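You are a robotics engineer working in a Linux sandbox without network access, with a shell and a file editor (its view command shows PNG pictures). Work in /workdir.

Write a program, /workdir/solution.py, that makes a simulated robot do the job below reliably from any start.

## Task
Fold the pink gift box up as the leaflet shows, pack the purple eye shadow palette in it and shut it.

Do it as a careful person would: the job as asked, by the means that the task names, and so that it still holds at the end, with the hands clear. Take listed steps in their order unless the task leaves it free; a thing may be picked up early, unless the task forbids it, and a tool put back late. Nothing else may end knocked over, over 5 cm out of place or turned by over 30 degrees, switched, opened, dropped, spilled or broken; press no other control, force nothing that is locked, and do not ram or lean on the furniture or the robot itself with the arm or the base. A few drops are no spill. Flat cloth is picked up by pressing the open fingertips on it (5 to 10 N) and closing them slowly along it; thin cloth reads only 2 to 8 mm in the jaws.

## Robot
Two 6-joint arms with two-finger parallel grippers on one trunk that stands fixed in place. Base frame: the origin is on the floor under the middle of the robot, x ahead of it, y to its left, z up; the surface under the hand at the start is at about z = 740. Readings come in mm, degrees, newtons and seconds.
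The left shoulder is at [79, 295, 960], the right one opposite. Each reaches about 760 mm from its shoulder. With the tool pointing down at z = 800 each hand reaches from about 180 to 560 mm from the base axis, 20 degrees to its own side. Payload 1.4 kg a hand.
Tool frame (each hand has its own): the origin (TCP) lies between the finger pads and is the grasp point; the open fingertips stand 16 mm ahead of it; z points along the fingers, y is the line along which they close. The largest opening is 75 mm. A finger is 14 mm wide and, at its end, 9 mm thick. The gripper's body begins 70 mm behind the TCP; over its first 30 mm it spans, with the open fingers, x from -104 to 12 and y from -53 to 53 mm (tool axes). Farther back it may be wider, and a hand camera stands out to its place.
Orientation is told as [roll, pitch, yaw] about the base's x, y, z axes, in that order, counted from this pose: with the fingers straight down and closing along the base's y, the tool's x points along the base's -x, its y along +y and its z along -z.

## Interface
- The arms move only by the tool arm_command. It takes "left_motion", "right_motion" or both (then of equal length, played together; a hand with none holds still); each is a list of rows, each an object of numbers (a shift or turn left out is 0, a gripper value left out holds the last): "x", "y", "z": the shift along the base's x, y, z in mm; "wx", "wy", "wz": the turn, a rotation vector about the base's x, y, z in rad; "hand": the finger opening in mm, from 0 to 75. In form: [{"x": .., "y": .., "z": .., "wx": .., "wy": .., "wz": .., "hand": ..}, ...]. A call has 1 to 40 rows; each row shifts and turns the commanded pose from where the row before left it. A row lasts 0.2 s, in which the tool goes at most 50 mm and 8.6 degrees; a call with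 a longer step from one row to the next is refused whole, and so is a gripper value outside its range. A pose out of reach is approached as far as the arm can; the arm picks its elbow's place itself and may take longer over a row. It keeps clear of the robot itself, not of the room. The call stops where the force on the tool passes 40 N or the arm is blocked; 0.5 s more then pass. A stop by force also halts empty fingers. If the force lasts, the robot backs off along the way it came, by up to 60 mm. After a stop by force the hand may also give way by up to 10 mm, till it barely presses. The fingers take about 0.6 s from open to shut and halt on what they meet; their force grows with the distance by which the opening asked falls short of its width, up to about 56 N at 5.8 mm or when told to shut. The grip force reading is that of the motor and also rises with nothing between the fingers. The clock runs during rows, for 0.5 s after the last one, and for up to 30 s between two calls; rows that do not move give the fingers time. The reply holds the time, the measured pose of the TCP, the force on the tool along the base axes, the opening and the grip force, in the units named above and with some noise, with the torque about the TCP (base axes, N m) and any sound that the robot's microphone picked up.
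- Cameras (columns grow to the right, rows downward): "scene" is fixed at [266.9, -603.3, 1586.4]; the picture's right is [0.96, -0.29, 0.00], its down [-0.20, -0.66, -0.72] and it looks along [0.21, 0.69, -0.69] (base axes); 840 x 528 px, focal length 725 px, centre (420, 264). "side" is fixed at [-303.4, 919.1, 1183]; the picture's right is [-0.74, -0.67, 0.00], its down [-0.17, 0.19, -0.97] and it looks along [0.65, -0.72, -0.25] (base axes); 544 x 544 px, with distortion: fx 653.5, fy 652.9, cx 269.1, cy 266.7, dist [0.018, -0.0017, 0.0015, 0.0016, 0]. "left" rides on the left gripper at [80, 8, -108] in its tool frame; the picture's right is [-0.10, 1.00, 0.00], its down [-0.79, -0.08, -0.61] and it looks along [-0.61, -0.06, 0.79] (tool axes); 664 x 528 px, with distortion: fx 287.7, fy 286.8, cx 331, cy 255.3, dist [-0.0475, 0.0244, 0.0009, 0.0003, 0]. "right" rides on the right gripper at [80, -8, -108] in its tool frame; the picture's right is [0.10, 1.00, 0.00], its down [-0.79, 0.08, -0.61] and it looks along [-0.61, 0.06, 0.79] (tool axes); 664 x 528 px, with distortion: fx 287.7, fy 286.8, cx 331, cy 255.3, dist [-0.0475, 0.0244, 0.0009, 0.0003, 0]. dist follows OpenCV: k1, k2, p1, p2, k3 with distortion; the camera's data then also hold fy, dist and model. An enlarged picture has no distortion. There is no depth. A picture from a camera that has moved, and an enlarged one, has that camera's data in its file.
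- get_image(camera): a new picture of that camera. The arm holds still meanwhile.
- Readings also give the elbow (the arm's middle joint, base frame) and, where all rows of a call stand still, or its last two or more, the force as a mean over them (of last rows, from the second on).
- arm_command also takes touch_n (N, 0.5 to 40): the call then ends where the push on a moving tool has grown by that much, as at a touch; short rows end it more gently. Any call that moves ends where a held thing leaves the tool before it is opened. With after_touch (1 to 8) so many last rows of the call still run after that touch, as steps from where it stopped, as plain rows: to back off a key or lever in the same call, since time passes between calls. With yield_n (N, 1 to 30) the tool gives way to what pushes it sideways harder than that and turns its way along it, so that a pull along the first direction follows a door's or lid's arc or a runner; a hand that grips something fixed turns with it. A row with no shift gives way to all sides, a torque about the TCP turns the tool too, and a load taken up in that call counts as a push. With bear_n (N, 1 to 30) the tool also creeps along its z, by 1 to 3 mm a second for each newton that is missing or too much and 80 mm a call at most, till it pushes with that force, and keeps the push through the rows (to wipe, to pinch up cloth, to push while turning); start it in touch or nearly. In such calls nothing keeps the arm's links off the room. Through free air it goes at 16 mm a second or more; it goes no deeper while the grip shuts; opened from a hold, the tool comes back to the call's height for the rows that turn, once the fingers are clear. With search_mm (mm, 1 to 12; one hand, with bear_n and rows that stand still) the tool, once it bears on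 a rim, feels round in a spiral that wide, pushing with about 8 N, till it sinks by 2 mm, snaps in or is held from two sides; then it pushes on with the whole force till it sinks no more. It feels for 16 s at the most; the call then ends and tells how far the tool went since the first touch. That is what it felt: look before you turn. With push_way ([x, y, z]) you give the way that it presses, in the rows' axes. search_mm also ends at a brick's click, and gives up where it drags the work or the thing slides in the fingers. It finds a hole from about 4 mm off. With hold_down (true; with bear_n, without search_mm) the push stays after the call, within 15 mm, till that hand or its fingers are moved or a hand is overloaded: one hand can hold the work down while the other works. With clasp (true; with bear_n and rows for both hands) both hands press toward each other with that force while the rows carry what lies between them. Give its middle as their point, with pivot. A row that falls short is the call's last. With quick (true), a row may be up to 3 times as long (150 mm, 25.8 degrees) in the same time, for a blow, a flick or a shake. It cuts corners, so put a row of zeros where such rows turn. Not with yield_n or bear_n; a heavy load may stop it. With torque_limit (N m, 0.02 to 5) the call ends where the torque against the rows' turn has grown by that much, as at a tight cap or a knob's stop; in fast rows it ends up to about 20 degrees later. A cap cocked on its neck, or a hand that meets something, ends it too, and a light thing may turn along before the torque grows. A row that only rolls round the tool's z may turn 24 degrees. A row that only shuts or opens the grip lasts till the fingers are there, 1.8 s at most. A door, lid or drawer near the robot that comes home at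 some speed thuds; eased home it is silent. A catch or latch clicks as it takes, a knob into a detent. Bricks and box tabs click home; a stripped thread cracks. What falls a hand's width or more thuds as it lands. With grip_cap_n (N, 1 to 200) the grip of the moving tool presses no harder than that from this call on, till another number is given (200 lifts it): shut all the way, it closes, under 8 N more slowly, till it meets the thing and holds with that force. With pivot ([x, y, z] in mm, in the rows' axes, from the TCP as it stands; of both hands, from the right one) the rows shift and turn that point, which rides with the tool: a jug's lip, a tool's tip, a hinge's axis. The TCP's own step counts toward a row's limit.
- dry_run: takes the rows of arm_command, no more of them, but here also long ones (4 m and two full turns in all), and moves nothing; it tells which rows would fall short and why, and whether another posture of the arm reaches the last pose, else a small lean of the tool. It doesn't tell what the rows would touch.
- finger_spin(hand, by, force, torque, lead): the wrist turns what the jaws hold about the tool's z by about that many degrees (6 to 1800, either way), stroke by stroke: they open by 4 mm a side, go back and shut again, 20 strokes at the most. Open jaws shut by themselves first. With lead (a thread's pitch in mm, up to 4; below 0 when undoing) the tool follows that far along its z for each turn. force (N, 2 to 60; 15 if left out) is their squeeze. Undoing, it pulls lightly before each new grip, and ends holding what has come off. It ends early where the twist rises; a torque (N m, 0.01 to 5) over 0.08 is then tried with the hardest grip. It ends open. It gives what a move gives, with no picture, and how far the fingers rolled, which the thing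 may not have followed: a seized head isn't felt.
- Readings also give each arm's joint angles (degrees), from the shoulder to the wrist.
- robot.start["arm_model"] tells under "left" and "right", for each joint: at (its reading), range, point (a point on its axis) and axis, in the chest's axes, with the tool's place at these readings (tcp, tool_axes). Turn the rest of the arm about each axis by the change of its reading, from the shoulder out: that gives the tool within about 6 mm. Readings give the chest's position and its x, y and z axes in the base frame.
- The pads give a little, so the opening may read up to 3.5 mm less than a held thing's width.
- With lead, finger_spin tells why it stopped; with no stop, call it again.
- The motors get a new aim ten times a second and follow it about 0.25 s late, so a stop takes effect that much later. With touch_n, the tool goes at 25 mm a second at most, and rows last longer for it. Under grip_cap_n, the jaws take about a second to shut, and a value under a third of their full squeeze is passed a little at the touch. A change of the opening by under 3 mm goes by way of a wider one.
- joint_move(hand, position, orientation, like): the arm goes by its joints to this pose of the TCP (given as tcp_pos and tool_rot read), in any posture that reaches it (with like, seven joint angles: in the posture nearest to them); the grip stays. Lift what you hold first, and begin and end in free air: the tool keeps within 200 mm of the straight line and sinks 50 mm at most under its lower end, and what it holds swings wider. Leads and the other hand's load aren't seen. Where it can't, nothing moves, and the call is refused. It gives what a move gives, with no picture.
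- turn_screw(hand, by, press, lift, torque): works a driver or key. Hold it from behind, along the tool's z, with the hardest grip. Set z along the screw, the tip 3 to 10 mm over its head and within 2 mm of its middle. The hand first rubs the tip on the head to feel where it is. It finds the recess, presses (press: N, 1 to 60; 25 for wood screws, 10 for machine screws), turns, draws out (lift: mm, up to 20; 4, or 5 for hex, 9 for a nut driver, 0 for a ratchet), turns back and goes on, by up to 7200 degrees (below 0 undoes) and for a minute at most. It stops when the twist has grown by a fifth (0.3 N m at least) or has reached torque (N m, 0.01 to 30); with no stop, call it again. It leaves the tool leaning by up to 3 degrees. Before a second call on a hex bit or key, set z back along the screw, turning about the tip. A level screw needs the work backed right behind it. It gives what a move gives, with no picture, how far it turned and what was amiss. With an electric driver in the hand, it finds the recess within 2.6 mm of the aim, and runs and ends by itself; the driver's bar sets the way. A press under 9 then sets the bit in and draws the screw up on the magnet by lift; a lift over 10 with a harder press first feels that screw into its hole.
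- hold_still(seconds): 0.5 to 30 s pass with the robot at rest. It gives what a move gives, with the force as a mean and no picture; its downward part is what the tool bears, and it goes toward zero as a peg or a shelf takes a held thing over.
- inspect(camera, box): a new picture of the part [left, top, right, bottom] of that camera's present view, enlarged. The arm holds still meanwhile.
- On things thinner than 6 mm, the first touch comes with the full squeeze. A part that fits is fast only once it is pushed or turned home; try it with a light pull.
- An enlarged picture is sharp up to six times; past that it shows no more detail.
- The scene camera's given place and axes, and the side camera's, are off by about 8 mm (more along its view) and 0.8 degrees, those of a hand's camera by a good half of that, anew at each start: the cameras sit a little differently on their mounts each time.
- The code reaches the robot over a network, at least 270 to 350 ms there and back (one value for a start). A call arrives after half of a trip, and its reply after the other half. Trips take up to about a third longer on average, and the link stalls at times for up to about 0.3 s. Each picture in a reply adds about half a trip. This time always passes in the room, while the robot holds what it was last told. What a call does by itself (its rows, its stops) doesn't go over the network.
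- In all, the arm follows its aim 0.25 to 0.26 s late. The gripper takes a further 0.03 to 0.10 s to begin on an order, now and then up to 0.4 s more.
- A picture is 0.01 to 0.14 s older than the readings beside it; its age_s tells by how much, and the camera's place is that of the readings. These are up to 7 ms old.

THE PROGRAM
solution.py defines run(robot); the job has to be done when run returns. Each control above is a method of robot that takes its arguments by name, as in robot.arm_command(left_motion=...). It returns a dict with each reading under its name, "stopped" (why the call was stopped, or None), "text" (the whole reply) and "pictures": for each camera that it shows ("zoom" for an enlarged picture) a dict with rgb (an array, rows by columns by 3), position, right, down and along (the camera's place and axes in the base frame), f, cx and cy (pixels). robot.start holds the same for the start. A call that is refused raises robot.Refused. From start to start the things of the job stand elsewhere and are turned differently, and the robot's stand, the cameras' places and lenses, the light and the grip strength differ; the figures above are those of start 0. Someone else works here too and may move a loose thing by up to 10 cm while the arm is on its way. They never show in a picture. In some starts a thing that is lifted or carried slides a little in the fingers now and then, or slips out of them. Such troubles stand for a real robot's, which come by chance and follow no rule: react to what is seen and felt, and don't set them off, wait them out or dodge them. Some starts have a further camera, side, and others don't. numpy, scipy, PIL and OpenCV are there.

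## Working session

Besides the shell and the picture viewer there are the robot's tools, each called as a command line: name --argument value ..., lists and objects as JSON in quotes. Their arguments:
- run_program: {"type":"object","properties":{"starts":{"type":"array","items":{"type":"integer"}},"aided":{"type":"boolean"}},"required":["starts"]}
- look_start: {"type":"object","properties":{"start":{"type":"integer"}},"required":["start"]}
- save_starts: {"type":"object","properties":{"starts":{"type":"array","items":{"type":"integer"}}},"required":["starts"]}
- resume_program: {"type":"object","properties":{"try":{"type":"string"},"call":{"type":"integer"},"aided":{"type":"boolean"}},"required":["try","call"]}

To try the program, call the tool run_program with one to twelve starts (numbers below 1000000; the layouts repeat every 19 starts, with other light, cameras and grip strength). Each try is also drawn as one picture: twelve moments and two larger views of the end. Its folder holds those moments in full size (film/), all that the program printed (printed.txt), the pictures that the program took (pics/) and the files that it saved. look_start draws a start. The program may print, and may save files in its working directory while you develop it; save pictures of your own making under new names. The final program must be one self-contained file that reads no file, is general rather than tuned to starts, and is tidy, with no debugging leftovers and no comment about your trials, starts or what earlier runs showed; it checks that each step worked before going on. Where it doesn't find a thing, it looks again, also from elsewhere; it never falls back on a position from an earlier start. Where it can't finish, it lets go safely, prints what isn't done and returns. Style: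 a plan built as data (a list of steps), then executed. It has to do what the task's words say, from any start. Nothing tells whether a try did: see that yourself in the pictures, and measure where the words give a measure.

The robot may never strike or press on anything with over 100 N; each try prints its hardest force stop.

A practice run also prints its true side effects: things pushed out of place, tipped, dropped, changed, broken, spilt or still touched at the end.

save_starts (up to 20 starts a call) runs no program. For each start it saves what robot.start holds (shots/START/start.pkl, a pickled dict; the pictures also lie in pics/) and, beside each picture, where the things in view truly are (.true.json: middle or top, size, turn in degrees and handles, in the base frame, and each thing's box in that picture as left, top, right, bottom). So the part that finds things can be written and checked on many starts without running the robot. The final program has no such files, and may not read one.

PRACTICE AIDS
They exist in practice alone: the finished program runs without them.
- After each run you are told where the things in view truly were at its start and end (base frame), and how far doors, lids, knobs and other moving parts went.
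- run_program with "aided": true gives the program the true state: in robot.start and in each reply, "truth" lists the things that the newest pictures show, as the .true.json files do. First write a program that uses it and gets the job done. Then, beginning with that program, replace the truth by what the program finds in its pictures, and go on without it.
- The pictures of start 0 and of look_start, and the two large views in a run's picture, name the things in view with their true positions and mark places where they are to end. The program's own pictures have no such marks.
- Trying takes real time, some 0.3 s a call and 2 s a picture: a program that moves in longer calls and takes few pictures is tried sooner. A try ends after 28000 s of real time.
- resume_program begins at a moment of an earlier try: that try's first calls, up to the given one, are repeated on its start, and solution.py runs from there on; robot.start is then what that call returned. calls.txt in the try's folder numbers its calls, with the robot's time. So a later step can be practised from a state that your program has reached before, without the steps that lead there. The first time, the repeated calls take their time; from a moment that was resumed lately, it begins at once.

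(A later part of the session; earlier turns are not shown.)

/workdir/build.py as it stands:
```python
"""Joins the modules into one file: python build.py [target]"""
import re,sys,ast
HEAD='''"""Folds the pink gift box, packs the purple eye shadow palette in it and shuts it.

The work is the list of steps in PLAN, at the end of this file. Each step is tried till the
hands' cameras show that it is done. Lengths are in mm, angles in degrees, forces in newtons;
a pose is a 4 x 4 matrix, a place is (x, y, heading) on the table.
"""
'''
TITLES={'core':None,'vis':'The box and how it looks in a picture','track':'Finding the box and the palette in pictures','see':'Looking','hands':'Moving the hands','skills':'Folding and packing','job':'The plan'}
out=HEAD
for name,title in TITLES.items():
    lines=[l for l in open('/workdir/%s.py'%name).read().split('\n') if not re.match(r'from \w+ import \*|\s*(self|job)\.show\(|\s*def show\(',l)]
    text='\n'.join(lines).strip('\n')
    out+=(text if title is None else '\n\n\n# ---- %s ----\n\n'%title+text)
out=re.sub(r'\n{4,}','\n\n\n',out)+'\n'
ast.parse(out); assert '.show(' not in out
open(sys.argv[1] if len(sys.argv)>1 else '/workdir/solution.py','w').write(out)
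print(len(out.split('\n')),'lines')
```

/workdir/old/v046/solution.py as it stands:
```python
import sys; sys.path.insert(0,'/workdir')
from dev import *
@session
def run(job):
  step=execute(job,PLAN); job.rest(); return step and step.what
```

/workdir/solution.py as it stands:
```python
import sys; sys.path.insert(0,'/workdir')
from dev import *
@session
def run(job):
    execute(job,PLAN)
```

```bash
cd /workdir && cat job.py hands.py
```

```text
from skills import *


def clearance(place):
    """How far a palette that lies so stays from all the places that the blank will cover."""
    P = rim_of(place, PALETTE)
    distances = [np.linalg.norm(P - CENTRE, axis=1).min() - 205]
    for box in (FOR_FRONT_EARS, FOR_BACK_EARS, FOR_LID):
        out = np.abs((P - box[:2]) @ rz(box[2])[:2, :2] - (0, 43)) - (82, 194)
        distances.append(np.where(out.max(1) > 0, np.linalg.norm(out.clip(0), axis=1), out.max(1)).min())
    return min(distances)


class Job(Folder):
    """The steps that need a choice, and the tests of whether a step is done."""

    def __init__(self, body, eyes):
        super().__init__(body, eyes)
        self.measured = self.squeezed = self.laid = False
        self.first_side, self.presses = None, 0

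    def look(self, palette=False):
        self.search(self.eyes.find_box if self.measured else self.eyes.find_blank, "the box")
        if palette:
            self.search(self.eyes.find_palette, "the palette")
        self.show("LOOK")

    def at(self, place):
        return np.linalg.norm((self.eyes.box - place)[:2]) < 18 and abs(wrap(self.eyes.box[2] - place[2])) < 6

    def centred(self):
        return np.linalg.norm(self.eyes.middle() - CENTRE) < 30

    def measure(self):
        self.measure_arms()
        self.measured = True

    def palette_clear(self):
        return clearance(self.eyes.palette) > 4 and self.can_carry(self.eyes.palette, FOR_LID, 20)

    def park_palette(self):
        """Lays the palette on bare table that the blank will not need, within easy reach."""
        now, options = self.eyes.palette, []
        if not self.can_carry(now, now, 30):
            return self.free_palette()
        for place in np.array(list(product(range(330, 580, 10), range(-260, -30, 10), range(0, 180, 20))), float):
            room = min(clearance(place), self.eyes.room_for(place))
            options.append((min(room, 35) - np.linalg.norm((place - now)[:2]) / 50, room, place))
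        options.sort(key=first, reverse=True)
        for least, lean in ((12, 10), (12, 20), (6, 20)):
            for _, room, place in options:
                if room > least and self.can_carry(place, FOR_LID, lean, 8) and self.can_carry(now, place, 30):
                    self.show("park", place, room)
                    return self.move_palette(place)
        self.free_palette()

    def far_side(self):
        """The side that lies further from the robot at first: the table is sure to be under it."""
        self.first_side = self.first_side or max(("sideL", "sideR"), key=lambda name: self.hinge(name)[0, 3])
        return self.first_side

    def front_rolled(self):
        return self.eyes.angles["front"] > 80 and self.eyes.curl() > 160

    def front_locked(self):
        """The tabs were heard to click home or, as a click can go unheard, were squeezed and pressed many times over."""
        return self.front_rolled() and not self.squeezed and self.presses >= (1 if self.body.clicks else 6)

    def lock_front(self):
        """Does what the front wall needs next: rolling over, pressing home, or squeezing once more."""
        press, self.squeezed = self.squeezed and self.front_rolled(), False
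        if press:
            self.press_front()
            self.presses += 1
            self.eyes.angles.update(fearL=90, fearR=90)
            return
        if self.eyes.angles["front"] < 75:
            self.roll()
        else:
            self.squeeze_front()
        self.squeezed = True

    def pack(self):
        self.laid = False
        self.laid = self.centre_palette() if self.eyes.palette_in_box() else self.move_palette(self.eyes.box, CARD)

    def packed(self):
        return self.laid and self.eyes.palette_in_box()

    def shut(self):
        return self.eyes.angles["back"] > 80 and self.eyes.angles["back"] + self.eyes.angles["lid"] > 176


Step = namedtuple("Step", "what act done tries place palette", defaults=(None, False))


def bent(name, least):
    return lambda job: job.eyes.angles[name] >= least


def folding(what, name, to, least, place):
    return Step(what, lambda job: job.fold(name, to), bent(name, least), 20, place)


def turning(what, name, to, least, place):
    return Step(what, lambda job: job.turn_ear(name, to), bent(name, least), 4, place)


PLAN = [
    Step("slide the blank to the middle", Job.drag, Job.centred, 6),
    Step("measure the arms", Job.measure, lambda job: job.measured, 3),
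    Step("put the palette aside", Job.park_palette, Job.palette_clear, 6, palette=True),
    Step("fold the first side up", lambda job: job.fold(job.far_side(), 153), lambda job: bent(job.far_side(), 76)(job), 20),
    folding("fold the left side up", "sideL", 153, 76, FOR_SIDES),
    folding("fold the right side up", "sideR", 153, 76, FOR_SIDES),
    turning("turn the left front ear in", "fearL", 135, 70, FOR_FRONT_EARS),
    turning("turn the right front ear in", "fearR", 135, 70, FOR_FRONT_EARS),
    turning("turn the left back ear in", "bearL", 156, 84, FOR_BACK_EARS),
    turning("turn the right back ear in", "bearR", 156, 84, FOR_BACK_EARS),
    Step("lift the inner wall", Job.lift_inner, lambda job: job.eyes.curl() >= 11, 12, FOR_BACK_EARS),
    Step("raise the front wall", Job.shovel, bent("front", 28), 3, FOR_BACK_EARS),
    Step("crease the top of the front wall", Job.nip, lambda job: job.eyes.curl() >= 48, 3, FOR_LID),
    Step("roll the front wall over the ears and click it home", Job.lock_front, Job.front_locked, 18, FOR_LID),
    folding("crease the left wing", "wingL", 160, 86, FOR_LID),
    folding("crease the right wing", "wingR", 160, 86, FOR_LID),
    folding("crease the flap", "flap", 115, 56, FOR_LID),
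    Step("raise the back wall", Job.raise_lid, bent("back", 15), 3, FOR_LID),
    Step("stand the back wall up", Job.stand_back, bent("back", 40), 3),
    Step("pack the palette", Job.pack, Job.packed, 6, palette=True),
    Step("shut the lid", Job.shut_lid, Job.shut, 4),
]


def carry_out(job, step):
    """Tries a step till a look shows that it is done, first bringing the box to where the arms can do it."""
    tries = moves = 0
    if job.eyes.box is None or step.palette:
        job.look(step.palette)
    while not step.done(job):
        if tries == step.tries or moves == 10:
            raise Trouble("it did not work in %d tries" % tries)
        try:
            if step.place is None or job.at(step.place):
                tries += 1
                job.show("step", step.what)
                step.act(job)
            else:
                moves += 1
                job.show("move", step.place)
                job.repose(step.place)
        except (Trouble, job.body.robot.Refused) as trouble:
            print("%s: %s" % (step.what, trouble))
            job.show("TROUBLE", trouble)
            job.let_go()
        job.look(step.palette)


def execute(job, plan):
    for number, step in enumerate(plan):
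        try:
            carry_out(job, step)
        except (Trouble, job.body.robot.Refused) as trouble:
            job.let_go()
            print("Stopped, because %s. Not done: %s." % (trouble, "; ".join(left.what for left in plan[number:])))
            return
    print("The box is folded, the palette is in it and the lid is shut.")


def run(robot):
    body = Body(robot)
    execute(Job(body, Eyes(body)), PLAN)
from see import *

OTHER = {"left": "right", "right": "left"}
REST = {"left": shift(340, 330, 985) @ rz(-80) @ ry(-10) @ DOWN,
        "right": shift(330, -255, 1010) @ rz(78) @ ry(-22) @ DOWN}
SLIDING_POSTURES = ((0, 0), (12, 0), (24, 0), (36, 0), (-25, 90), (-25, -90))
LOOKOUTS = (shift(90, 0, 0), shift(-10, -50, 30), shift(40, 50, 30))


class Hands:
    """Moves of the arms that all of the work shares."""

    def __init__(self, body, eyes):
        self.body, self.eyes, self.arms = body, eyes, body.arms

    def go(self, hand, *ways, cap=None):
        return self.body.move(cap, **{hand: ways})

    def fly(self, hand, *ways):
        return self.body.free(**{hand: ways})

    def must(self, cap=None, **ways):
        """A move of one hand or both that has to get through."""
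        if not self.body.move(cap, **ways):
            raise Trouble("a move was stopped")

    def best_roll(self, hand, poses):
        """Of the two ways round to set the fingers across a crease, the one that suits the arm."""
        return max((rz(roll) @ DOWN for roll in (90, -90)), key=lambda G: min(self.arms[hand].margin(T @ G) for T in poses))

    def route(self, hand, T, opening=None, height=None):
        """Way points up, over (turning the wrist the way its range allows) and down to a pose."""
        arm, ways = self.arms[hand], []
        height = height or (815 if self.eyes.angles["back"] < 10 else 900)

        def above(P):
            for inward in np.arange(0, 0.3, 0.02):
                U = shift(*(arm.root[:2, 3] - P[:2, 3]) * inward, max(0, height - P[2, 3])) @ P
                for out in (0, 20, 40, 60):
                    if arm.margin(shift(out) @ U) > 1:
                        return shift(out) @ U
            raise Trouble("there is no way for the %s arm" % hand)

        step = gap(arm.goal, T)
        if np.linalg.norm(step[:2]) >= 25 or np.linalg.norm(step[3:]) >= 40:
            ways.append(Way(above(arm.goal), speed=150))
            start, end = (arm.plan(above(P), np.zeros(6))[0] for P in (arm.goal, T))
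            for q in np.linspace(start, end, int(np.abs(end - start).max() // 15) + 2)[1:]:
                ways.append(Way(above(arm.true_pose(q, arm.levers(q)[1])), opening=opening, speed=200))
        return ways + [Way(T, opening=opening, speed=120)]

    def travel(self, hand, T, opening=None, height=None):
        if not self.fly(hand, *self.route(hand, T, opening, height)):
            raise Trouble("the %s arm was stopped on its way" % hand)

    def can_pass(self, hand, start, *poses):
        try:
            return self.body.allows(hand, self.route(hand, start) + [Way(T) for T in poses])
        except Trouble:
            return False

    def hover(self, hand, spot, lean):
        """Closed fingertips come to stand just over a spot of the blank; returns their pose on it."""
        place = self.eyes.base() @ twist((*spot, CARD + 1, -lean, 0, 0))
        T = max((place @ rz(turn) @ DOWN for turn in (0, 180)), key=self.arms[hand].margin)
        self.travel(hand, shift(z=10) @ T, 0)
        return T

    def pinch(self, hand, T, opening):
        """Closes the fingers gently on a standing piece of card."""
        self.go(hand, Way(T, opening=opening), Way(T, opening=9, time=0.8), Way(T, opening=0, time=0.4), cap=200)
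        for _ in range(3):
            if self.arms[hand].width > CARD:
                self.go(hand, Way(T, opening=0, time=0.8))
        if self.arms[hand].width < 0.7:
            raise Trouble("the fingers missed the card")

    def let_go(self):
        """Opens the fingers, eases off and draws both hands back."""
        for hand, arm in self.arms.items():
            T = arm.pose()
            if T[2, 3] > 900:
                continue
            back = max((T @ shift(z=-40), shift(z=40) @ T, T @ shift(z=-20)), key=lambda U: min(2, arm.margin(U)))
            opening = min(75, arm.width + 22) if arm.width > 0.7 else None
            with suppress(Trouble, self.body.robot.Refused):
                self.go(hand, Way(arm.goal, arm.push, opening=opening, time=0.6), Way(T, speed=100), cap=200)
                self.fly(hand, Way(back))

    def park(self, hand, offset):
        if np.abs(gap(self.arms[hand].goal, offset @ REST[hand])).max() > 0.5 or self.arms[hand].opening != 75:
            self.travel(hand, offset @ REST[hand], 75)
            self.arms[hand].trim(0.4)

    def give_way(self, hand):
        """An idle arm swings out to its own side, so that the other can reach across."""
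        arm = self.arms[hand]
        self.park(hand, arm.root @ rz(-20 * arm.sign) @ inv(arm.root))

    def rest(self, offset=np.eye(4)):
        """Brings both hands to the places from which they watch the work, the working ones first."""
        for attempt in range(4):
            heights = {hand: arm.goal[2, 3] for hand, arm in self.arms.items()}
            try:
                for hand in sorted(HANDS, key=lambda h: (heights[h] < 950, heights[h]), reverse=attempt % 2 == 0):
                    self.park(hand, offset)
                return
            except (Trouble, self.body.robot.Refused):
                self.let_go()
        raise Trouble("the arms cannot get back")

    def search(self, find, what):
        """Looks for something from the resting places and, failing that, from elsewhere."""
        for offset in (np.eye(4), *LOOKOUTS):
            self.rest(offset)
            if find():
                return self.rest()
        raise Trouble("%s is nowhere to be seen" % what)

    def reach_over(self, hands, spots, path):
        """Closed fingertips come to stand over a spot, the earlier in the list the better, from which they can follow a path."""
        options = []
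        for hand, (rank, spot), (lean, roll) in product(hands, enumerate(spots), SLIDING_POSTURES):
            arm = self.arms[hand]
            T = shift(*spot) @ rz(heading(spot - arm.root[:3, 3])) @ ry(-lean) @ rz(roll) @ DOWN
            margin = min(arm.margin(shift(*part * path + (0, 0, z)) @ T) for part in (0, 1) for z in (-15, 60))
            options.append((min(20, margin) - abs(lean) / 4 - 1.5 * rank, hand, T))
        for _, hand, T in sorted(options, key=first, reverse=True):
            if self.can_pass(hand, shift(z=45) @ T, T, shift(*path) @ T):
                self.travel(hand, shift(z=45) @ T, 0)
                return hand, T, path
        raise Trouble("no hand reaches that far")

    def pull(self, hand, T, path):
        """Presses closed fingertips on something and slides it along a path."""
        arm, press = self.arms[hand], vec(0, 0, -8)
        for _ in range(2):
            self.must(**{hand: [Way(T), Way(T, press)]})
            T = shift(z=arm.pose()[2, 3] - T[2, 3]) @ T
        self.show("press", hand, self.eyes.base())
        push = press + 3.6 * path / np.linalg.norm(path)
        self.go(hand, Way(T, push), Way(shift(*path) @ T, push))
        T = arm.pose()
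        self.go(hand, Way(T, speed=100))
        self.fly(hand, Way(shift(z=40) @ T, speed=100))

    def reach_blank(self):
        spots = [apply(self.eyes.base(), (0, y, CARD)) for y in (78, 0, 150, -78)]
        return self.reach_over(HANDS, spots, np.r_[CENTRE - self.eyes.middle(), 0])

    def drag(self):
        """Slides the flat blank to the middle of the workplace."""
        before, stroke = self.eyes.middle(), self.reach_blank()
        if self.eyes.find_blank(("scene",)) and np.linalg.norm(self.eyes.middle() - before) > 30:
            self.rest()
            stroke = self.reach_blank()
        self.pull(*stroke)

    def survey_poses(self, hand, dice):
        """Varied postures from which a hand's camera has the blank in view."""
        arm, poses = self.arms[hand], []
        while len(poses) < 8:
            T = shift(*vec(365, 130 if hand == "left" else 50) + dice.uniform(-70, 70, 2), dice.uniform(790, 850))
            T = T @ rx(dice.uniform(-30, 30)) @ ry(dice.uniform(-25, 10)) @ rz(dice.uniform(-130, 130)) @ DOWN
            eye, along = (T @ arm.mount)[:3, 3], (T @ arm.mount)[:3, 2]
            seen = eye[:2] - 0.6 * along[:2] * (eye[2] - TABLE) / along[2]
            if arm.margin(T) > 10 and eye[2] > 850 and eye[0] > 230 and np.linalg.norm(seen - CENTRE) < 130:
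                poses.append(T)
        return sorted(poses, key=lambda T: arm.solve(T)[5])

    def touch(self, hand):
        """Feels the height of the flat blank, lightly and then hard."""
        arm, spot = self.arms[hand], apply(self.eyes.base(), MIDDLE) + (10, -55, CARD)
        T = shift(*spot) @ rz(heading(spot - arm.root[:3, 3])) @ ry(-12) @ DOWN
        self.travel(hand, shift(z=15) @ T, 0)
        self.must(**{hand: [Way(T, speed=40)]})
        for force in (6, 12, 22):
            self.must(**{hand: [Way(T, (0, 0, -force))]})
            self.eyes.touches.append((hand, arm.q.copy(), arm.strain()))
        self.go(hand, Way(T, speed=100))
        self.fly(hand, Way(shift(z=20) @ T, speed=100))

    def measure_arms(self):
        """Looks at the flat blank from many postures and touches it, to learn where the hands truly are."""
        eyes, dice = self.eyes, np.random.RandomState(1)
        eyes.shots, eyes.touches = [], []
        for hand in HANDS:
            self.arms[hand].recalibrate(CAL_MEAN)
            for T in self.survey_poses(hand, dice):
                self.travel(hand, T, 75)
                eyes.survey(hand, eyes.view(hand))
            self.rest()
        if min(sum(shot[0] == hand for shot in eyes.shots) for hand in HANDS) < 5 or eyes.calibrate().max() > 8:
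            raise Trouble("the pictures of the blank do not agree")
        self.rest()
        for hand in HANDS:
            eyes.survey(hand, eyes.close_view(hand))
        for hand in HANDS:
            self.touch(hand)
            self.rest()
        misses = eyes.calibrate()
        self.show("cal", len(misses), misses.max().round(1), eyes.box, misses[-6:], *[self.arms[h].cal[[8, 24]] for h in HANDS])
        if misses.max() > 8:
            raise Trouble("the touches and the pictures do not agree")
        self.rest()
        eyes.fix_cameras()

    def show(self, *a): pass
```

```bash
cd /workdir && python build.py && cp solution.py old/sol_v2.py && python -c "import solution"
```

```text
1809 lines
```

run_program --starts '[196,200,201,202,203,204,205,206,207,208,209,210]'

```text
start 196: the program ran to its end; ended at 1567 s after 542 calls; force stops 3, the hardest at 40 N; side effects: none; picture: runs/059_start196/film.png
truly, at the start (base frame, mm): pink gift box middle [334.0, 159.0, 741.0], turned -1.0 degrees; purple eye shadow palette middle [238.0, -63.0, 749.0], turned -179.0 degrees; pink gift box inside top [334.0, 161.0, 743.0], turned -1.0 degrees; pink gift box back wall middle [335.0, 237.0, 741.0], turned to -0.0 degrees (shut 90.0, open 0.0); pink gift box lid middle [335.0, 310.0, 741.0], turned to -0.0 degrees (shut 90.0, open 0.0); pink gift box inner wall middle [332.0, 32.0, 741.0], turned to 0.0 degrees (shut 90.0, open 0.0); pink gift box wall top middle [332.0, 56.0, 741.0], turned to -0.0 degrees (shut 90.0, open 0.0); pink gift box left front ear middle [235.0, 80.0, 741.0], turned to -0.0 degrees (shut 90.0, open 0.0); pink gift box left lid wing middle [248.0, 314.0, 741.0], turned to 0.0 degrees (shut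 90.0, open 0.0); pink gift box left back ear middle [237.0, 238.0, 741.0], turned to 0.0 degrees (shut 90.0, open 0.0); pink gift box front wall middle [333.0, 81.0, 741.0], turned to -0.0 degrees (shut 90.0, open 0.0); pink gift box lid flap middle [336.0, 379.0, 741.0], turned to 0.0 degrees (shut 90.0, open 0.0); pink gift box right lid wing middle [423.0, 312.0, 741.0], turned to 0.0 degrees (shut 90.0, open 0.0); pink gift box right back ear middle [432.0, 236.0, 741.0], turned to 0.0 degrees (shut 90.0, open 0.0); pink gift box left side middle [235.0, 160.0, 741.0], turned to -0.0 degrees (shut 90.0, open 0.0); pink gift box right side middle [432.0, 158.0, 741.0], turned to -0.0 degrees (shut 90.0, open 0.0)
truly, at the end (base frame, mm): pink gift box middle [384.0, 40.0, 741.0], turned -4.0 degrees; purple eye shadow palette middle [385.0, 39.0, 752.0], turned -4.0 degrees; pink gift box inside top [384.0, 42.0, 743.0], turned -4.0 degrees; folded lilac t-shirt middle [369.0, -384.0, 769.0], turned -89.0 degrees; folded lilac t-shirt middle [386.0, -379.0, 749.0], turned -91.0 degrees; pink gift box left back ear middle [335.0, 97.0, 763.0], turned to 89.3 degrees (shut 90.0, open 0.0); pink gift box back wall middle [388.0, 98.0, 763.0], turned to 87.1 degrees (shut 90.0, open 0.0); pink gift box wall top middle [381.0, -13.0, 785.0], turned to 88.7 degrees (shut 90.0, open 0.0); pink gift box right back ear middle [439.0, 91.0, 763.0], turned to 89.3 degrees (shut 90.0, open 0.0); lilac t-shirt middle [448.0, 598.0, 788.0]; white washing basket middle [425.0, 590.0, 785.0], turned 180.0 degrees; pink gift box lid middle [384.0, 48.0, 783.0], turned to 94.1 degrees (shut 90.0, open 0.0); pink gift box front wall middle [380.0, -16.0, 763.0], turned to 89.3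 degrees (shut 90.0, open 0.0); pink gift box left front ear middle [331.0, -10.0, 763.0], turned to 89.5 degrees (shut 90.0, open 0.0); pink gift box left lid wing middle [312.0, 50.0, 768.0], turned to 90.3 degrees (shut 90.0, open 0.0); pink gift box inner wall middle [381.0, -9.0, 763.0], turned to 90.3 degrees (shut 90.0, open 0.0)
truly, parts that move: pink gift box back wall turns from 90 (shut) to 0 (open) degrees: -0 at the start, -1.9 to 90.6 on the way, 87.1 at the end; pink gift box lid turns from 90 (shut) to 0 (open) degrees: -0 at the start, -0.3 to 94.3 on the way, 94.1 at the end; pink gift box inner wall turns from 90 (shut) to 0 (open) degrees: 0 at the start, -0.2 to 106.1 on the way, 90.3 at the end; pink gift box wall top turns from 90 (shut) to 0 (open) degrees: -0 at the start, -0.2 to 97.5 on the way, 88.7 at the end; pink gift box left front ear turns from 90 (shut) to 0 (open) degrees: -0 at the start, -6.7 to 132.7 on the way, 89.5 at the end; pink gift box left lid wing turns from 90 (shut) to 0 (open) degrees: 0 at the start, 0 to 152.9 on the way, 90.3 at the end; pink gift box left back ear turns from 90 (shut) to 0 (open) degrees: 0 at the start, -6.7 to 154.1 on the way, 89.3 at the end; pink gift box front wall turns from 90 (shut) to 0 (open) degrees: -0 at the start, -0.6 to 91.3 on the way, 89.3 at the end
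lift the inner wall: the fingers missed the edge
The box is folded, the palette is in it and the lid is shut.

start 200: the program ran to its end; ended at 1548 s after 521 calls; force stops 1, the hardest at 40 N; side effects: none; picture: runs/059_start200/film.png
truly, at the start (base frame, mm): pink gift box middle [517.0, 168.0, 741.0], turned 160.0 degrees; purple eye shadow palette middle [613.0, -155.0, 749.0], turned -30.0 degrees; pink gift box inside top [517.0, 166.0, 743.0], turned 160.0 degrees; pink gift box right side middle [425.0, 201.0, 741.0], turned to -0.0 degrees (shut 90.0, open 0.0); pink gift box right back ear middle [399.0, 127.0, 741.0], turned to 0.0 degrees (shut 90.0, open 0.0); pink gift box right front ear middle [452.0, 276.0, 741.0], turned to -0.0 degrees (shut 90.0, open 0.0); pink gift box right lid wing middle [383.0, 52.0, 741.0], turned to 0.0 degrees (shut 90.0, open 0.0); pink gift box back wall middle [491.0, 94.0, 741.0], turned to -0.0 degrees (shut 90.0, open 0.0); folded lilac t-shirt middle [519.0, -434.0, 769.0], turned -89.0 degrees; pink gift box front wall middle [544.0, 241.0, 741.0], turned to -0.0 degrees (shut 90.0, open 0.0); pink gift box wall top middle [552.0, 265.0, 741.0], turned to -0.0 degrees (shut 90.0, open 0.0); folded lilac t-shirt middle [536.0, -429.0, 749.0], turned -91.0 degrees; pink gift box lid middle [466.0, 25.0, 741.0], turned to -0.0 degrees (shut 90.0, open 0.0); pink gift box inner wall middle [560.0, 288.0, 741.0], turned to 0.0 degrees (shut 90.0, open 0.0); pink gift box lid flap middle [444.0, -39.0, 741.0], turned to 0.0 degrees (shut 90.0, open 0.0); pink gift box left side middle [610.0, 135.0, 741.0], turned to -0.0 degrees (shut 90.0, open 0.0)
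truly, at the end (base frame, mm): pink gift box middle [374.0, 34.0, 741.0], turned -1.0 degrees; purple eye shadow palette middle [373.0, 33.0, 752.0], turned 179.0 degrees; pink gift box inside top [374.0, 35.0, 743.0], turned -1.0 degrees; pink gift box wall top middle [373.0, -20.0, 785.0], turned to 88.2 degrees (shut 90.0, open 0.0); pink gift box back wall middle [375.0, 91.0, 763.0], turned to 87.1 degrees (shut 90.0, open 0.0); pink gift box left back ear middle [322.0, 88.0, 763.0], turned to 89.3 degrees (shut 90.0, open 0.0); pink gift box front wall middle [373.0, -23.0, 763.0], turned to 89.3 degrees (shut 90.0, open 0.0); pink gift box left front ear middle [323.0, -19.0, 763.0], turned to 89.5 degrees (shut 90.0, open 0.0); pink gift box right back ear middle [427.0, 86.0, 763.0], turned to 89.3 degrees (shut 90.0, open 0.0); pink gift box inner wall middle [373.0, -16.0, 764.0], turned to 90.9 degrees (shut 90.0, open 0.0); folded lilac t-shirt middle [519.0, -434.0, 769.0], turned -89.0 degrees; pink gift box lid flap middle [373.0, -12.0, 766.0], turned to 86.0 degrees (shut 90.0, open 0.0); pink gift box right front ear middle [423.0, -21.0, 763.0], turned to 89.5 degrees (shut 90.0, open 0.0); pink gift box lid middle [374.0, 41.0, 784.0], turned to 93.5 degrees (shut 90.0, open 0.0); folded lilac t-shirt middle [536.0, -429.0, 749.0], turned -91.0 degrees; pink gift box left lid wing middle [303.0, 40.0, 768.0], turned to 93.8 degrees (shut 90.0, open 0.0)
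truly, parts that move: pink gift box right side turns from 90 (shut) to 0 (open) degrees: -0 at the start, -0 to 138 on the way, 89.2 at the end; pink gift box right back ear turns from 90 (shut) to 0 (open) degrees: 0 at the start, -7.6 to 152 on the way, 89.3 at the end; pink gift box right front ear turns from 90 (shut) to 0 (open) degrees: -0 at the start, -7.6 to 133.1 on the way, 89.5 at the end; pink gift box right lid wing turns from 90 (shut) to 0 (open) degrees: 0 at the start, 0 to 155.4 on the way, 91 at the end; pink gift box back wall turns from 90 (shut) to 0 (open) degrees: -0 at the start, -1.5 to 90.6 on the way, 87.1 at the end; pink gift box front wall turns from 90 (shut) to 0 (open) degrees: -0 at the start, -0.4 to 91 on the way, 89.3 at the end; pink gift box wall top turns from 90 (shut) to 0 (open) degrees: -0 at the start, -0.3 to 97 on the way, 88.2 at the end; pink gift box lid turns from 90 (shut) to 0 (open) degrees: -0 at the start, -0.3 to 93.7 on the way, 93.5 at the end
The box is folded, the palette is in it and the lid is shut.

start 201: the program ran to its end; ended at 1401 s after 488 calls; force stops 1, the hardest at 40 N; side effects: none; picture: runs/059_start201/film.png
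truly, at the start (base frame, mm): pink gift box middle [536.0, 79.0, 741.0], turned 73.0 degrees; purple eye shadow palette middle [511.0, -124.0, 749.0], turned -180.0 degrees; pink gift box inside top [535.0, 80.0, 743.0], turned 73.0 degrees; pink gift box lid flap middle [327.0, 145.0, 741.0], turned to 0.0 degrees (shut 90.0, open 0.0); pink gift box right lid wing middle [416.0, 209.0, 741.0], turned to 0.0 degrees (shut 90.0, open 0.0); pink gift box lid middle [392.0, 124.0, 741.0], turned to -0.0 degrees (shut 90.0, open 0.0); pink gift box right back ear middle [492.0, 196.0, 741.0], turned to 0.0 degrees (shut 90.0, open 0.0); pink gift box back wall middle [462.0, 103.0, 741.0], turned to -0.0 degrees (shut 90.0, open 0.0); pink gift box left lid wing middle [364.0, 42.0, 741.0], turned to 0.0 degrees (shut 90.0, open 0.0); pink gift box left back ear middle [433.0, 9.0, 741.0], turned to 0.0 degrees (shut 90.0, open 0.0); pink gift box right side middle [566.0, 173.0, 741.0], turned to -0.0 degrees (shut 90.0, open 0.0); folded lilac t-shirt middle [469.0, -384.0, 769.0], turned -89.0 degrees; folded lilac t-shirt middle [486.0, -379.0, 749.0], turned -91.0 degrees; pink gift box left side middle [507.0, -14.0, 741.0], turned to -0.0 degrees (shut 90.0, open 0.0); pink gift box front wall middle [611.0, 56.0, 741.0], turned to -0.0 degrees (shut 90.0, open 0.0); pink gift box right front ear middle [642.0, 149.0, 741.0], turned to -0.0 degrees (shut 90.0, open 0.0)
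truly, at the end (base frame, mm): pink gift box middle [373.0, 39.0, 741.0], turned -6.0 degrees; purple eye shadow palette middle [369.0, 40.0, 752.0], turned 174.0 degrees; pink gift box inside top [373.0, 40.0, 743.0], turned -6.0 degrees; folded lilac t-shirt middle [469.0, -384.0, 769.0], turned -89.0 degrees; folded lilac t-shirt middle [486.0, -379.0, 749.0], turned -91.0 degrees; pink gift box left back ear middle [326.0, 97.0, 763.0], turned to 89.3 degrees (shut 90.0, open 0.0); pink gift box back wall middle [379.0, 96.0, 763.0], turned to 87.2 degrees (shut 90.0, open 0.0); pink gift box wall top middle [368.0, -15.0, 785.0], turned to 90.1 degrees (shut 90.0, open 0.0); pink gift box right back ear middle [430.0, 87.0, 763.0], turned to 89.3 degrees (shut 90.0, open 0.0); pink gift box front wall middle [367.0, -18.0, 763.0], turned to 89.3 degrees (shut 90.0, open 0.0); pink gift box lid middle [374.0, 46.0, 783.0], turned to 94.8 degrees (shut 90.0, open 0.0); pink gift box left front ear middle [318.0, -9.0, 763.0], turned to 89.5 degrees (shut 90.0, open 0.0); pink gift box inner wall middle [368.0, -11.0, 763.0], turned to 89.0 degrees (shut 90.0, open 0.0); pink gift box lid flap middle [368.0, -6.0, 764.0], turned to 84.7 degrees (shut 90.0, open 0.0); pink gift box right front ear middle [417.0, -19.0, 763.0], turned to 89.5 degrees (shut 90.0, open 0.0); pink gift box left lid wing middle [303.0, 51.0, 767.0], turned to 92.3 degrees (shut 90.0, open 0.0)
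truly, parts that move: pink gift box lid flap turns from 90 (shut) to 0 (open) degrees: 0 at the start, 0 to 138.8 on the way, 84.7 at the end; pink gift box right lid wing turns from 90 (shut) to 0 (open) degrees: 0 at the start, 0 to 158.1 on the way, 93 at the end; pink gift box lid turns from 90 (shut) to 0 (open) degrees: -0 at the start, -0.3 to 94.9 on the way, 94.8 at the end; pink gift box right back ear turns from 90 (shut) to 0 (open) degrees: 0 at the start, -7.3 to 151.7 on the way, 89.3 at the end; pink gift box back wall turns from 90 (shut) to 0 (open) degrees: -0 at the start, -0.6 to 90.6 on the way, 87.2 at the end; pink gift box left lid wing turns from 90 (shut) to 0 (open) degrees: 0 at the start, 0 to 156.7 on the way, 92.3 at the end; pink gift box left back ear turns from 90 (shut) to 0 (open) degrees: 0 at the start, -8.7 to 155.2 on the way, 89.3 at the end; pink gift box right side turns from 90 (shut) to 0 (open) degrees: -0 at the start, -0 to 137.9 on the way, 89.5 at the end
The box is folded, the palette is in it and the lid is shut.

start 202: the program ran to its end; ended at 1387 s after 479 calls; force stops 0; side effects: none; picture: runs/059_start202/film.png
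truly, at the start (base frame, mm): pink gift box middle [532.0, 152.0, 741.0], turned 77.0 degrees; purple eye shadow palette middle [531.0, -70.0, 749.0], turned -16.0 degrees; pink gift box inside top [531.0, 152.0, 743.0], turned 77.0 degrees; pink gift box lid flap middle [318.0, 200.0, 741.0], turned to 0.0 degrees (shut 90.0, open 0.0); pink gift box lid middle [385.0, 185.0, 741.0], turned to -0.0 degrees (shut 90.0, open 0.0); pink gift box right lid wing middle [402.0, 271.0, 741.0], turned to 0.0 degrees (shut 90.0, open 0.0); pink gift box left lid wing middle [363.0, 100.0, 741.0], turned to 0.0 degrees (shut 90.0, open 0.0); pink gift box back wall middle [456.0, 169.0, 741.0], turned to -0.0 degrees (shut 90.0, open 0.0); pink gift box right back ear middle [478.0, 264.0, 741.0], turned to 0.0 degrees (shut 90.0, open 0.0); pink gift box left back ear middle [435.0, 73.0, 741.0], turned to 0.0 degrees (shut 90.0, open 0.0); folded lilac t-shirt middle [469.0, -334.0, 769.0], turned -89.0 degrees; pink gift box right side middle [554.0, 247.0, 741.0], turned to -0.0 degrees (shut 90.0, open 0.0); pink gift box left side middle [511.0, 56.0, 741.0], turned to -0.0 degrees (shut 90.0, open 0.0); folded lilac t-shirt middle [486.0, -329.0, 749.0], turned -91.0 degrees; pink gift box front wall middle [609.0, 134.0, 741.0], turned to -0.0 degrees (shut 90.0, open 0.0); pink gift box right front ear middle [632.0, 230.0, 741.0], turned to -0.0 degrees (shut 90.0, open 0.0)
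truly, at the end (base frame, mm): pink gift box middle [370.0, 40.0, 741.0], turned -3.0 degrees; purple eye shadow palette middle [368.0, 41.0, 752.0], turned -3.0 degrees; pink gift box inside top [370.0, 42.0, 743.0], turned -3.0 degrees; folded lilac t-shirt middle [469.0, -334.0, 769.0], turned -89.0 degrees; folded lilac t-shirt middle [486.0, -329.0, 749.0], turned -91.0 degrees; pink gift box left back ear middle [320.0, 96.0, 763.0], turned to 89.3 degrees (shut 90.0, open 0.0); pink gift box back wall middle [372.0, 98.0, 763.0], turned to 87.1 degrees (shut 90.0, open 0.0); pink gift box wall top middle [367.0, -13.0, 785.0], turned to 89.9 degrees (shut 90.0, open 0.0); pink gift box right back ear middle [424.0, 91.0, 763.0], turned to 89.3 degrees (shut 90.0, open 0.0); pink gift box front wall middle [367.0, -17.0, 763.0], turned to 89.3 degrees (shut 90.0, open 0.0); pink gift box left front ear middle [318.0, -11.0, 763.0], turned to 89.5 degrees (shut 90.0, open 0.0); pink gift box inner wall middle [368.0, -10.0, 763.0], turned to 89.1 degrees (shut 90.0, open 0.0); pink gift box lid middle [370.0, 47.0, 784.0], turned to 93.9 degrees (shut 90.0, open 0.0); pink gift box lid flap middle [368.0, -5.0, 766.0], turned to 85.6 degrees (shut 90.0, open 0.0); pink gift box right front ear middle [417.0, -15.0, 763.0], turned to 89.5 degrees (shut 90.0, open 0.0); pink gift box left lid wing middle [298.0, 48.0, 768.0], turned to 89.7 degrees (shut 90.0, open 0.0)
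truly, parts that move: pink gift box lid flap turns from 90 (shut) to 0 (open) degrees: 0 at the start, 0 to 139.9 on the way, 85.6 at the end; pink gift box lid turns from 90 (shut) to 0 (open) degrees: -0 at the start, -0.6 to 94 on the way, 93.9 at the end; pink gift box right lid wing turns from 90 (shut) to 0 (open) degrees: 0 at the start, 0 to 161.4 on the way, 94.9 at the end; pink gift box left lid wing turns from 90 (shut) to 0 (open) degrees: 0 at the start, 0 to 152.4 on the way, 89.7 at the end; pink gift box back wall turns from 90 (shut) to 0 (open) degrees: -0 at the start, -1.3 to 90.6 on the way, 87.1 at the end; pink gift box right back ear turns from 90 (shut) to 0 (open) degrees: 0 at the start, -8.7 to 152.8 on the way, 89.3 at the end; pink gift box left back ear turns from 90 (shut) to 0 (open) degrees: 0 at the start, -8.7 to 154.5 on the way, 89.3 at the end; pink gift box right side turns from 90 (shut) to 0 (open) degrees: -0 at the start, -0 to 138.6 on the way, 89.3 at the end
The box is folded, the palette is in it and the lid is shut.

start 203: the program ran to its end; ended at 1523 s after 524 calls; force stops 4, the hardest at 40 N; side effects: none; picture: runs/059_start203/film.png
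truly, at the start (base frame, mm): pink gift box middle [422.0, 172.0, 741.0], turned -52.0 degrees; purple eye shadow palette middle [438.0, -26.0, 749.0], turned 172.0 degrees; pink gift box inside top [424.0, 173.0, 743.0], turned -52.0 degrees; folded lilac t-shirt middle [419.0, -334.0, 769.0], turned -89.0 degrees; pink gift box left front ear middle [298.0, 199.0, 741.0], turned to -0.0 degrees (shut 90.0, open 0.0); pink gift box left side middle [361.0, 249.0, 741.0], turned to -0.0 degrees (shut 90.0, open 0.0); folded lilac t-shirt middle [436.0, -329.0, 749.0], turned -91.0 degrees; pink gift box front wall middle [361.0, 124.0, 741.0], turned to -0.0 degrees (shut 90.0, open 0.0); pink gift box wall top middle [341.0, 108.0, 741.0], turned to -0.0 degrees (shut 90.0, open 0.0); pink gift box left back ear middle [422.0, 297.0, 741.0], turned to 0.0 degrees (shut 90.0, open 0.0); pink gift box inner wall middle [322.0, 93.0, 741.0], turned to 0.0 degrees (shut 90.0, open 0.0); pink gift box back wall middle [484.0, 221.0, 741.0], turned to -0.0 degrees (shut 90.0, open 0.0); pink gift box left lid wing middle [488.0, 336.0, 741.0], turned to 0.0 degrees (shut 90.0, open 0.0); pink gift box right front ear middle [420.0, 46.0, 741.0], turned to -0.0 degrees (shut 90.0, open 0.0); pink gift box right side middle [483.0, 95.0, 741.0], turned to -0.0 degrees (shut 90.0, open 0.0); pink gift box lid middle [541.0, 266.0, 741.0], turned to -0.0 degrees (shut 90.0, open 0.0)
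truly, at the end (base frame, mm): pink gift box middle [370.0, 34.0, 741.0], turned -2.0 degrees; purple eye shadow palette middle [366.0, 34.0, 752.0], turned 178.0 degrees; pink gift box inside top [371.0, 36.0, 743.0], turned -2.0 degrees; folded lilac t-shirt middle [419.0, -334.0, 769.0], turned -89.0 degrees; folded lilac t-shirt middle [436.0, -329.0, 749.0], turned -91.0 degrees; pink gift box back wall middle [373.0, 92.0, 763.0], turned to 87.2 degrees (shut 90.0, open 0.0); pink gift box left back ear middle [320.0, 89.0, 763.0], turned to 89.3 degrees (shut 90.0, open 0.0); pink gift box wall top middle [368.0, -20.0, 785.0], turned to 89.9 degrees (shut 90.0, open 0.0); pink gift box right back ear middle [425.0, 85.0, 763.0], turned to 89.3 degrees (shut 90.0, open 0.0); pink gift box front wall middle [368.0, -23.0, 763.0], turned to 89.3 degrees (shut 90.0, open 0.0); pink gift box left front ear middle [319.0, -18.0, 763.0], turned to 89.5 degrees (shut 90.0, open 0.0); pink gift box inner wall middle [368.0, -16.0, 763.0], turned to 89.1 degrees (shut 90.0, open 0.0); pink gift box lid middle [371.0, 41.0, 783.0], turned to 94.0 degrees (shut 90.0, open 0.0); pink gift box lid flap middle [369.0, -11.0, 765.0], turned to 85.5 degrees (shut 90.0, open 0.0); pink gift box right front ear middle [418.0, -21.0, 763.0], turned to 89.5 degrees (shut 90.0, open 0.0); pink gift box left lid wing middle [299.0, 42.0, 768.0], turned to 92.7 degrees (shut 90.0, open 0.0)
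truly, parts that move: pink gift box left front ear turns from 90 (shut) to 0 (open) degrees: -0 at the start, -2.1 to 132.3 on the way, 89.5 at the end; pink gift box left side turns from 90 (shut) to 0 (open) degrees: -0 at the start, -0 to 135.4 on the way, 89.4 at the end; pink gift box front wall turns from 90 (shut) to 0 (open) degrees: -0 at the start, -0.1 to 90.6 on the way, 89.3 at the end; pink gift box wall top turns from 90 (shut) to 0 (open) degrees: -0 at the start, -0.3 to 96.3 on the way, 89.9 at the end; pink gift box left back ear turns from 90 (shut) to 0 (open) degrees: 0 at the start, -2.1 to 154.1 on the way, 89.3 at the end; pink gift box inner wall turns from 90 (shut) to 0 (open) degrees: 0 at the start, 0 to 107.4 on the way, 89.1 at the end; pink gift box back wall turns from 90 (shut) to 0 (open) degrees: -0 at the start, -1.1 to 90.6 on the way, 87.2 at the end; pink gift box left lid wing turns from 90 (shut) to 0 (open) degrees: 0 at the start, 0 to 157.3 on the way, 92.7 at the end
fold the first side up: a move was stopped
The box is folded, the palette is in it and the lid is shut.

start 204: the program ran to its end; ended at 1524 s after 539 calls; force stops 3, the hardest at 40 N; side effects: none; picture: runs/059_start204/film.png
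truly, at the start (base frame, mm): pink gift box middle [420.0, 82.0, 741.0], turned -128.0 degrees; purple eye shadow palette middle [325.0, -142.0, 749.0], turned 160.0 degrees; pink gift box inside top [421.0, 81.0, 743.0], turned -128.0 degrees; pink gift box wall top middle [338.0, 145.0, 741.0], turned to -0.0 degrees (shut 90.0, open 0.0); pink gift box front wall middle [358.0, 130.0, 741.0], turned to -0.0 degrees (shut 90.0, open 0.0); pink gift box inner wall middle [319.0, 160.0, 741.0], turned to 0.0 degrees (shut 90.0, open 0.0); pink gift box right front ear middle [296.0, 54.0, 741.0], turned to -0.0 degrees (shut 90.0, open 0.0); pink gift box right side middle [360.0, 4.0, 741.0], turned to -0.0 degrees (shut 90.0, open 0.0); pink gift box left front ear middle [416.0, 209.0, 741.0], turned to -0.0 degrees (shut 90.0, open 0.0); pink gift box right back ear middle [421.0, -43.0, 741.0], turned to 0.0 degrees (shut 90.0, open 0.0); pink gift box left side middle [480.0, 160.0, 741.0], turned to -0.0 degrees (shut 90.0, open 0.0); pink gift box back wall middle [482.0, 34.0, 741.0], turned to -0.0 degrees (shut 90.0, open 0.0); pink gift box right lid wing middle [488.0, -81.0, 741.0], turned to 0.0 degrees (shut 90.0, open 0.0); pink gift box left back ear middle [541.0, 112.0, 741.0], turned to 0.0 degrees (shut 90.0, open 0.0); pink gift box lid middle [539.0, -10.0, 741.0], turned to -0.0 degrees (shut 90.0, open 0.0); folded lilac t-shirt middle [419.0, -384.0, 769.0], turned -89.0 degrees
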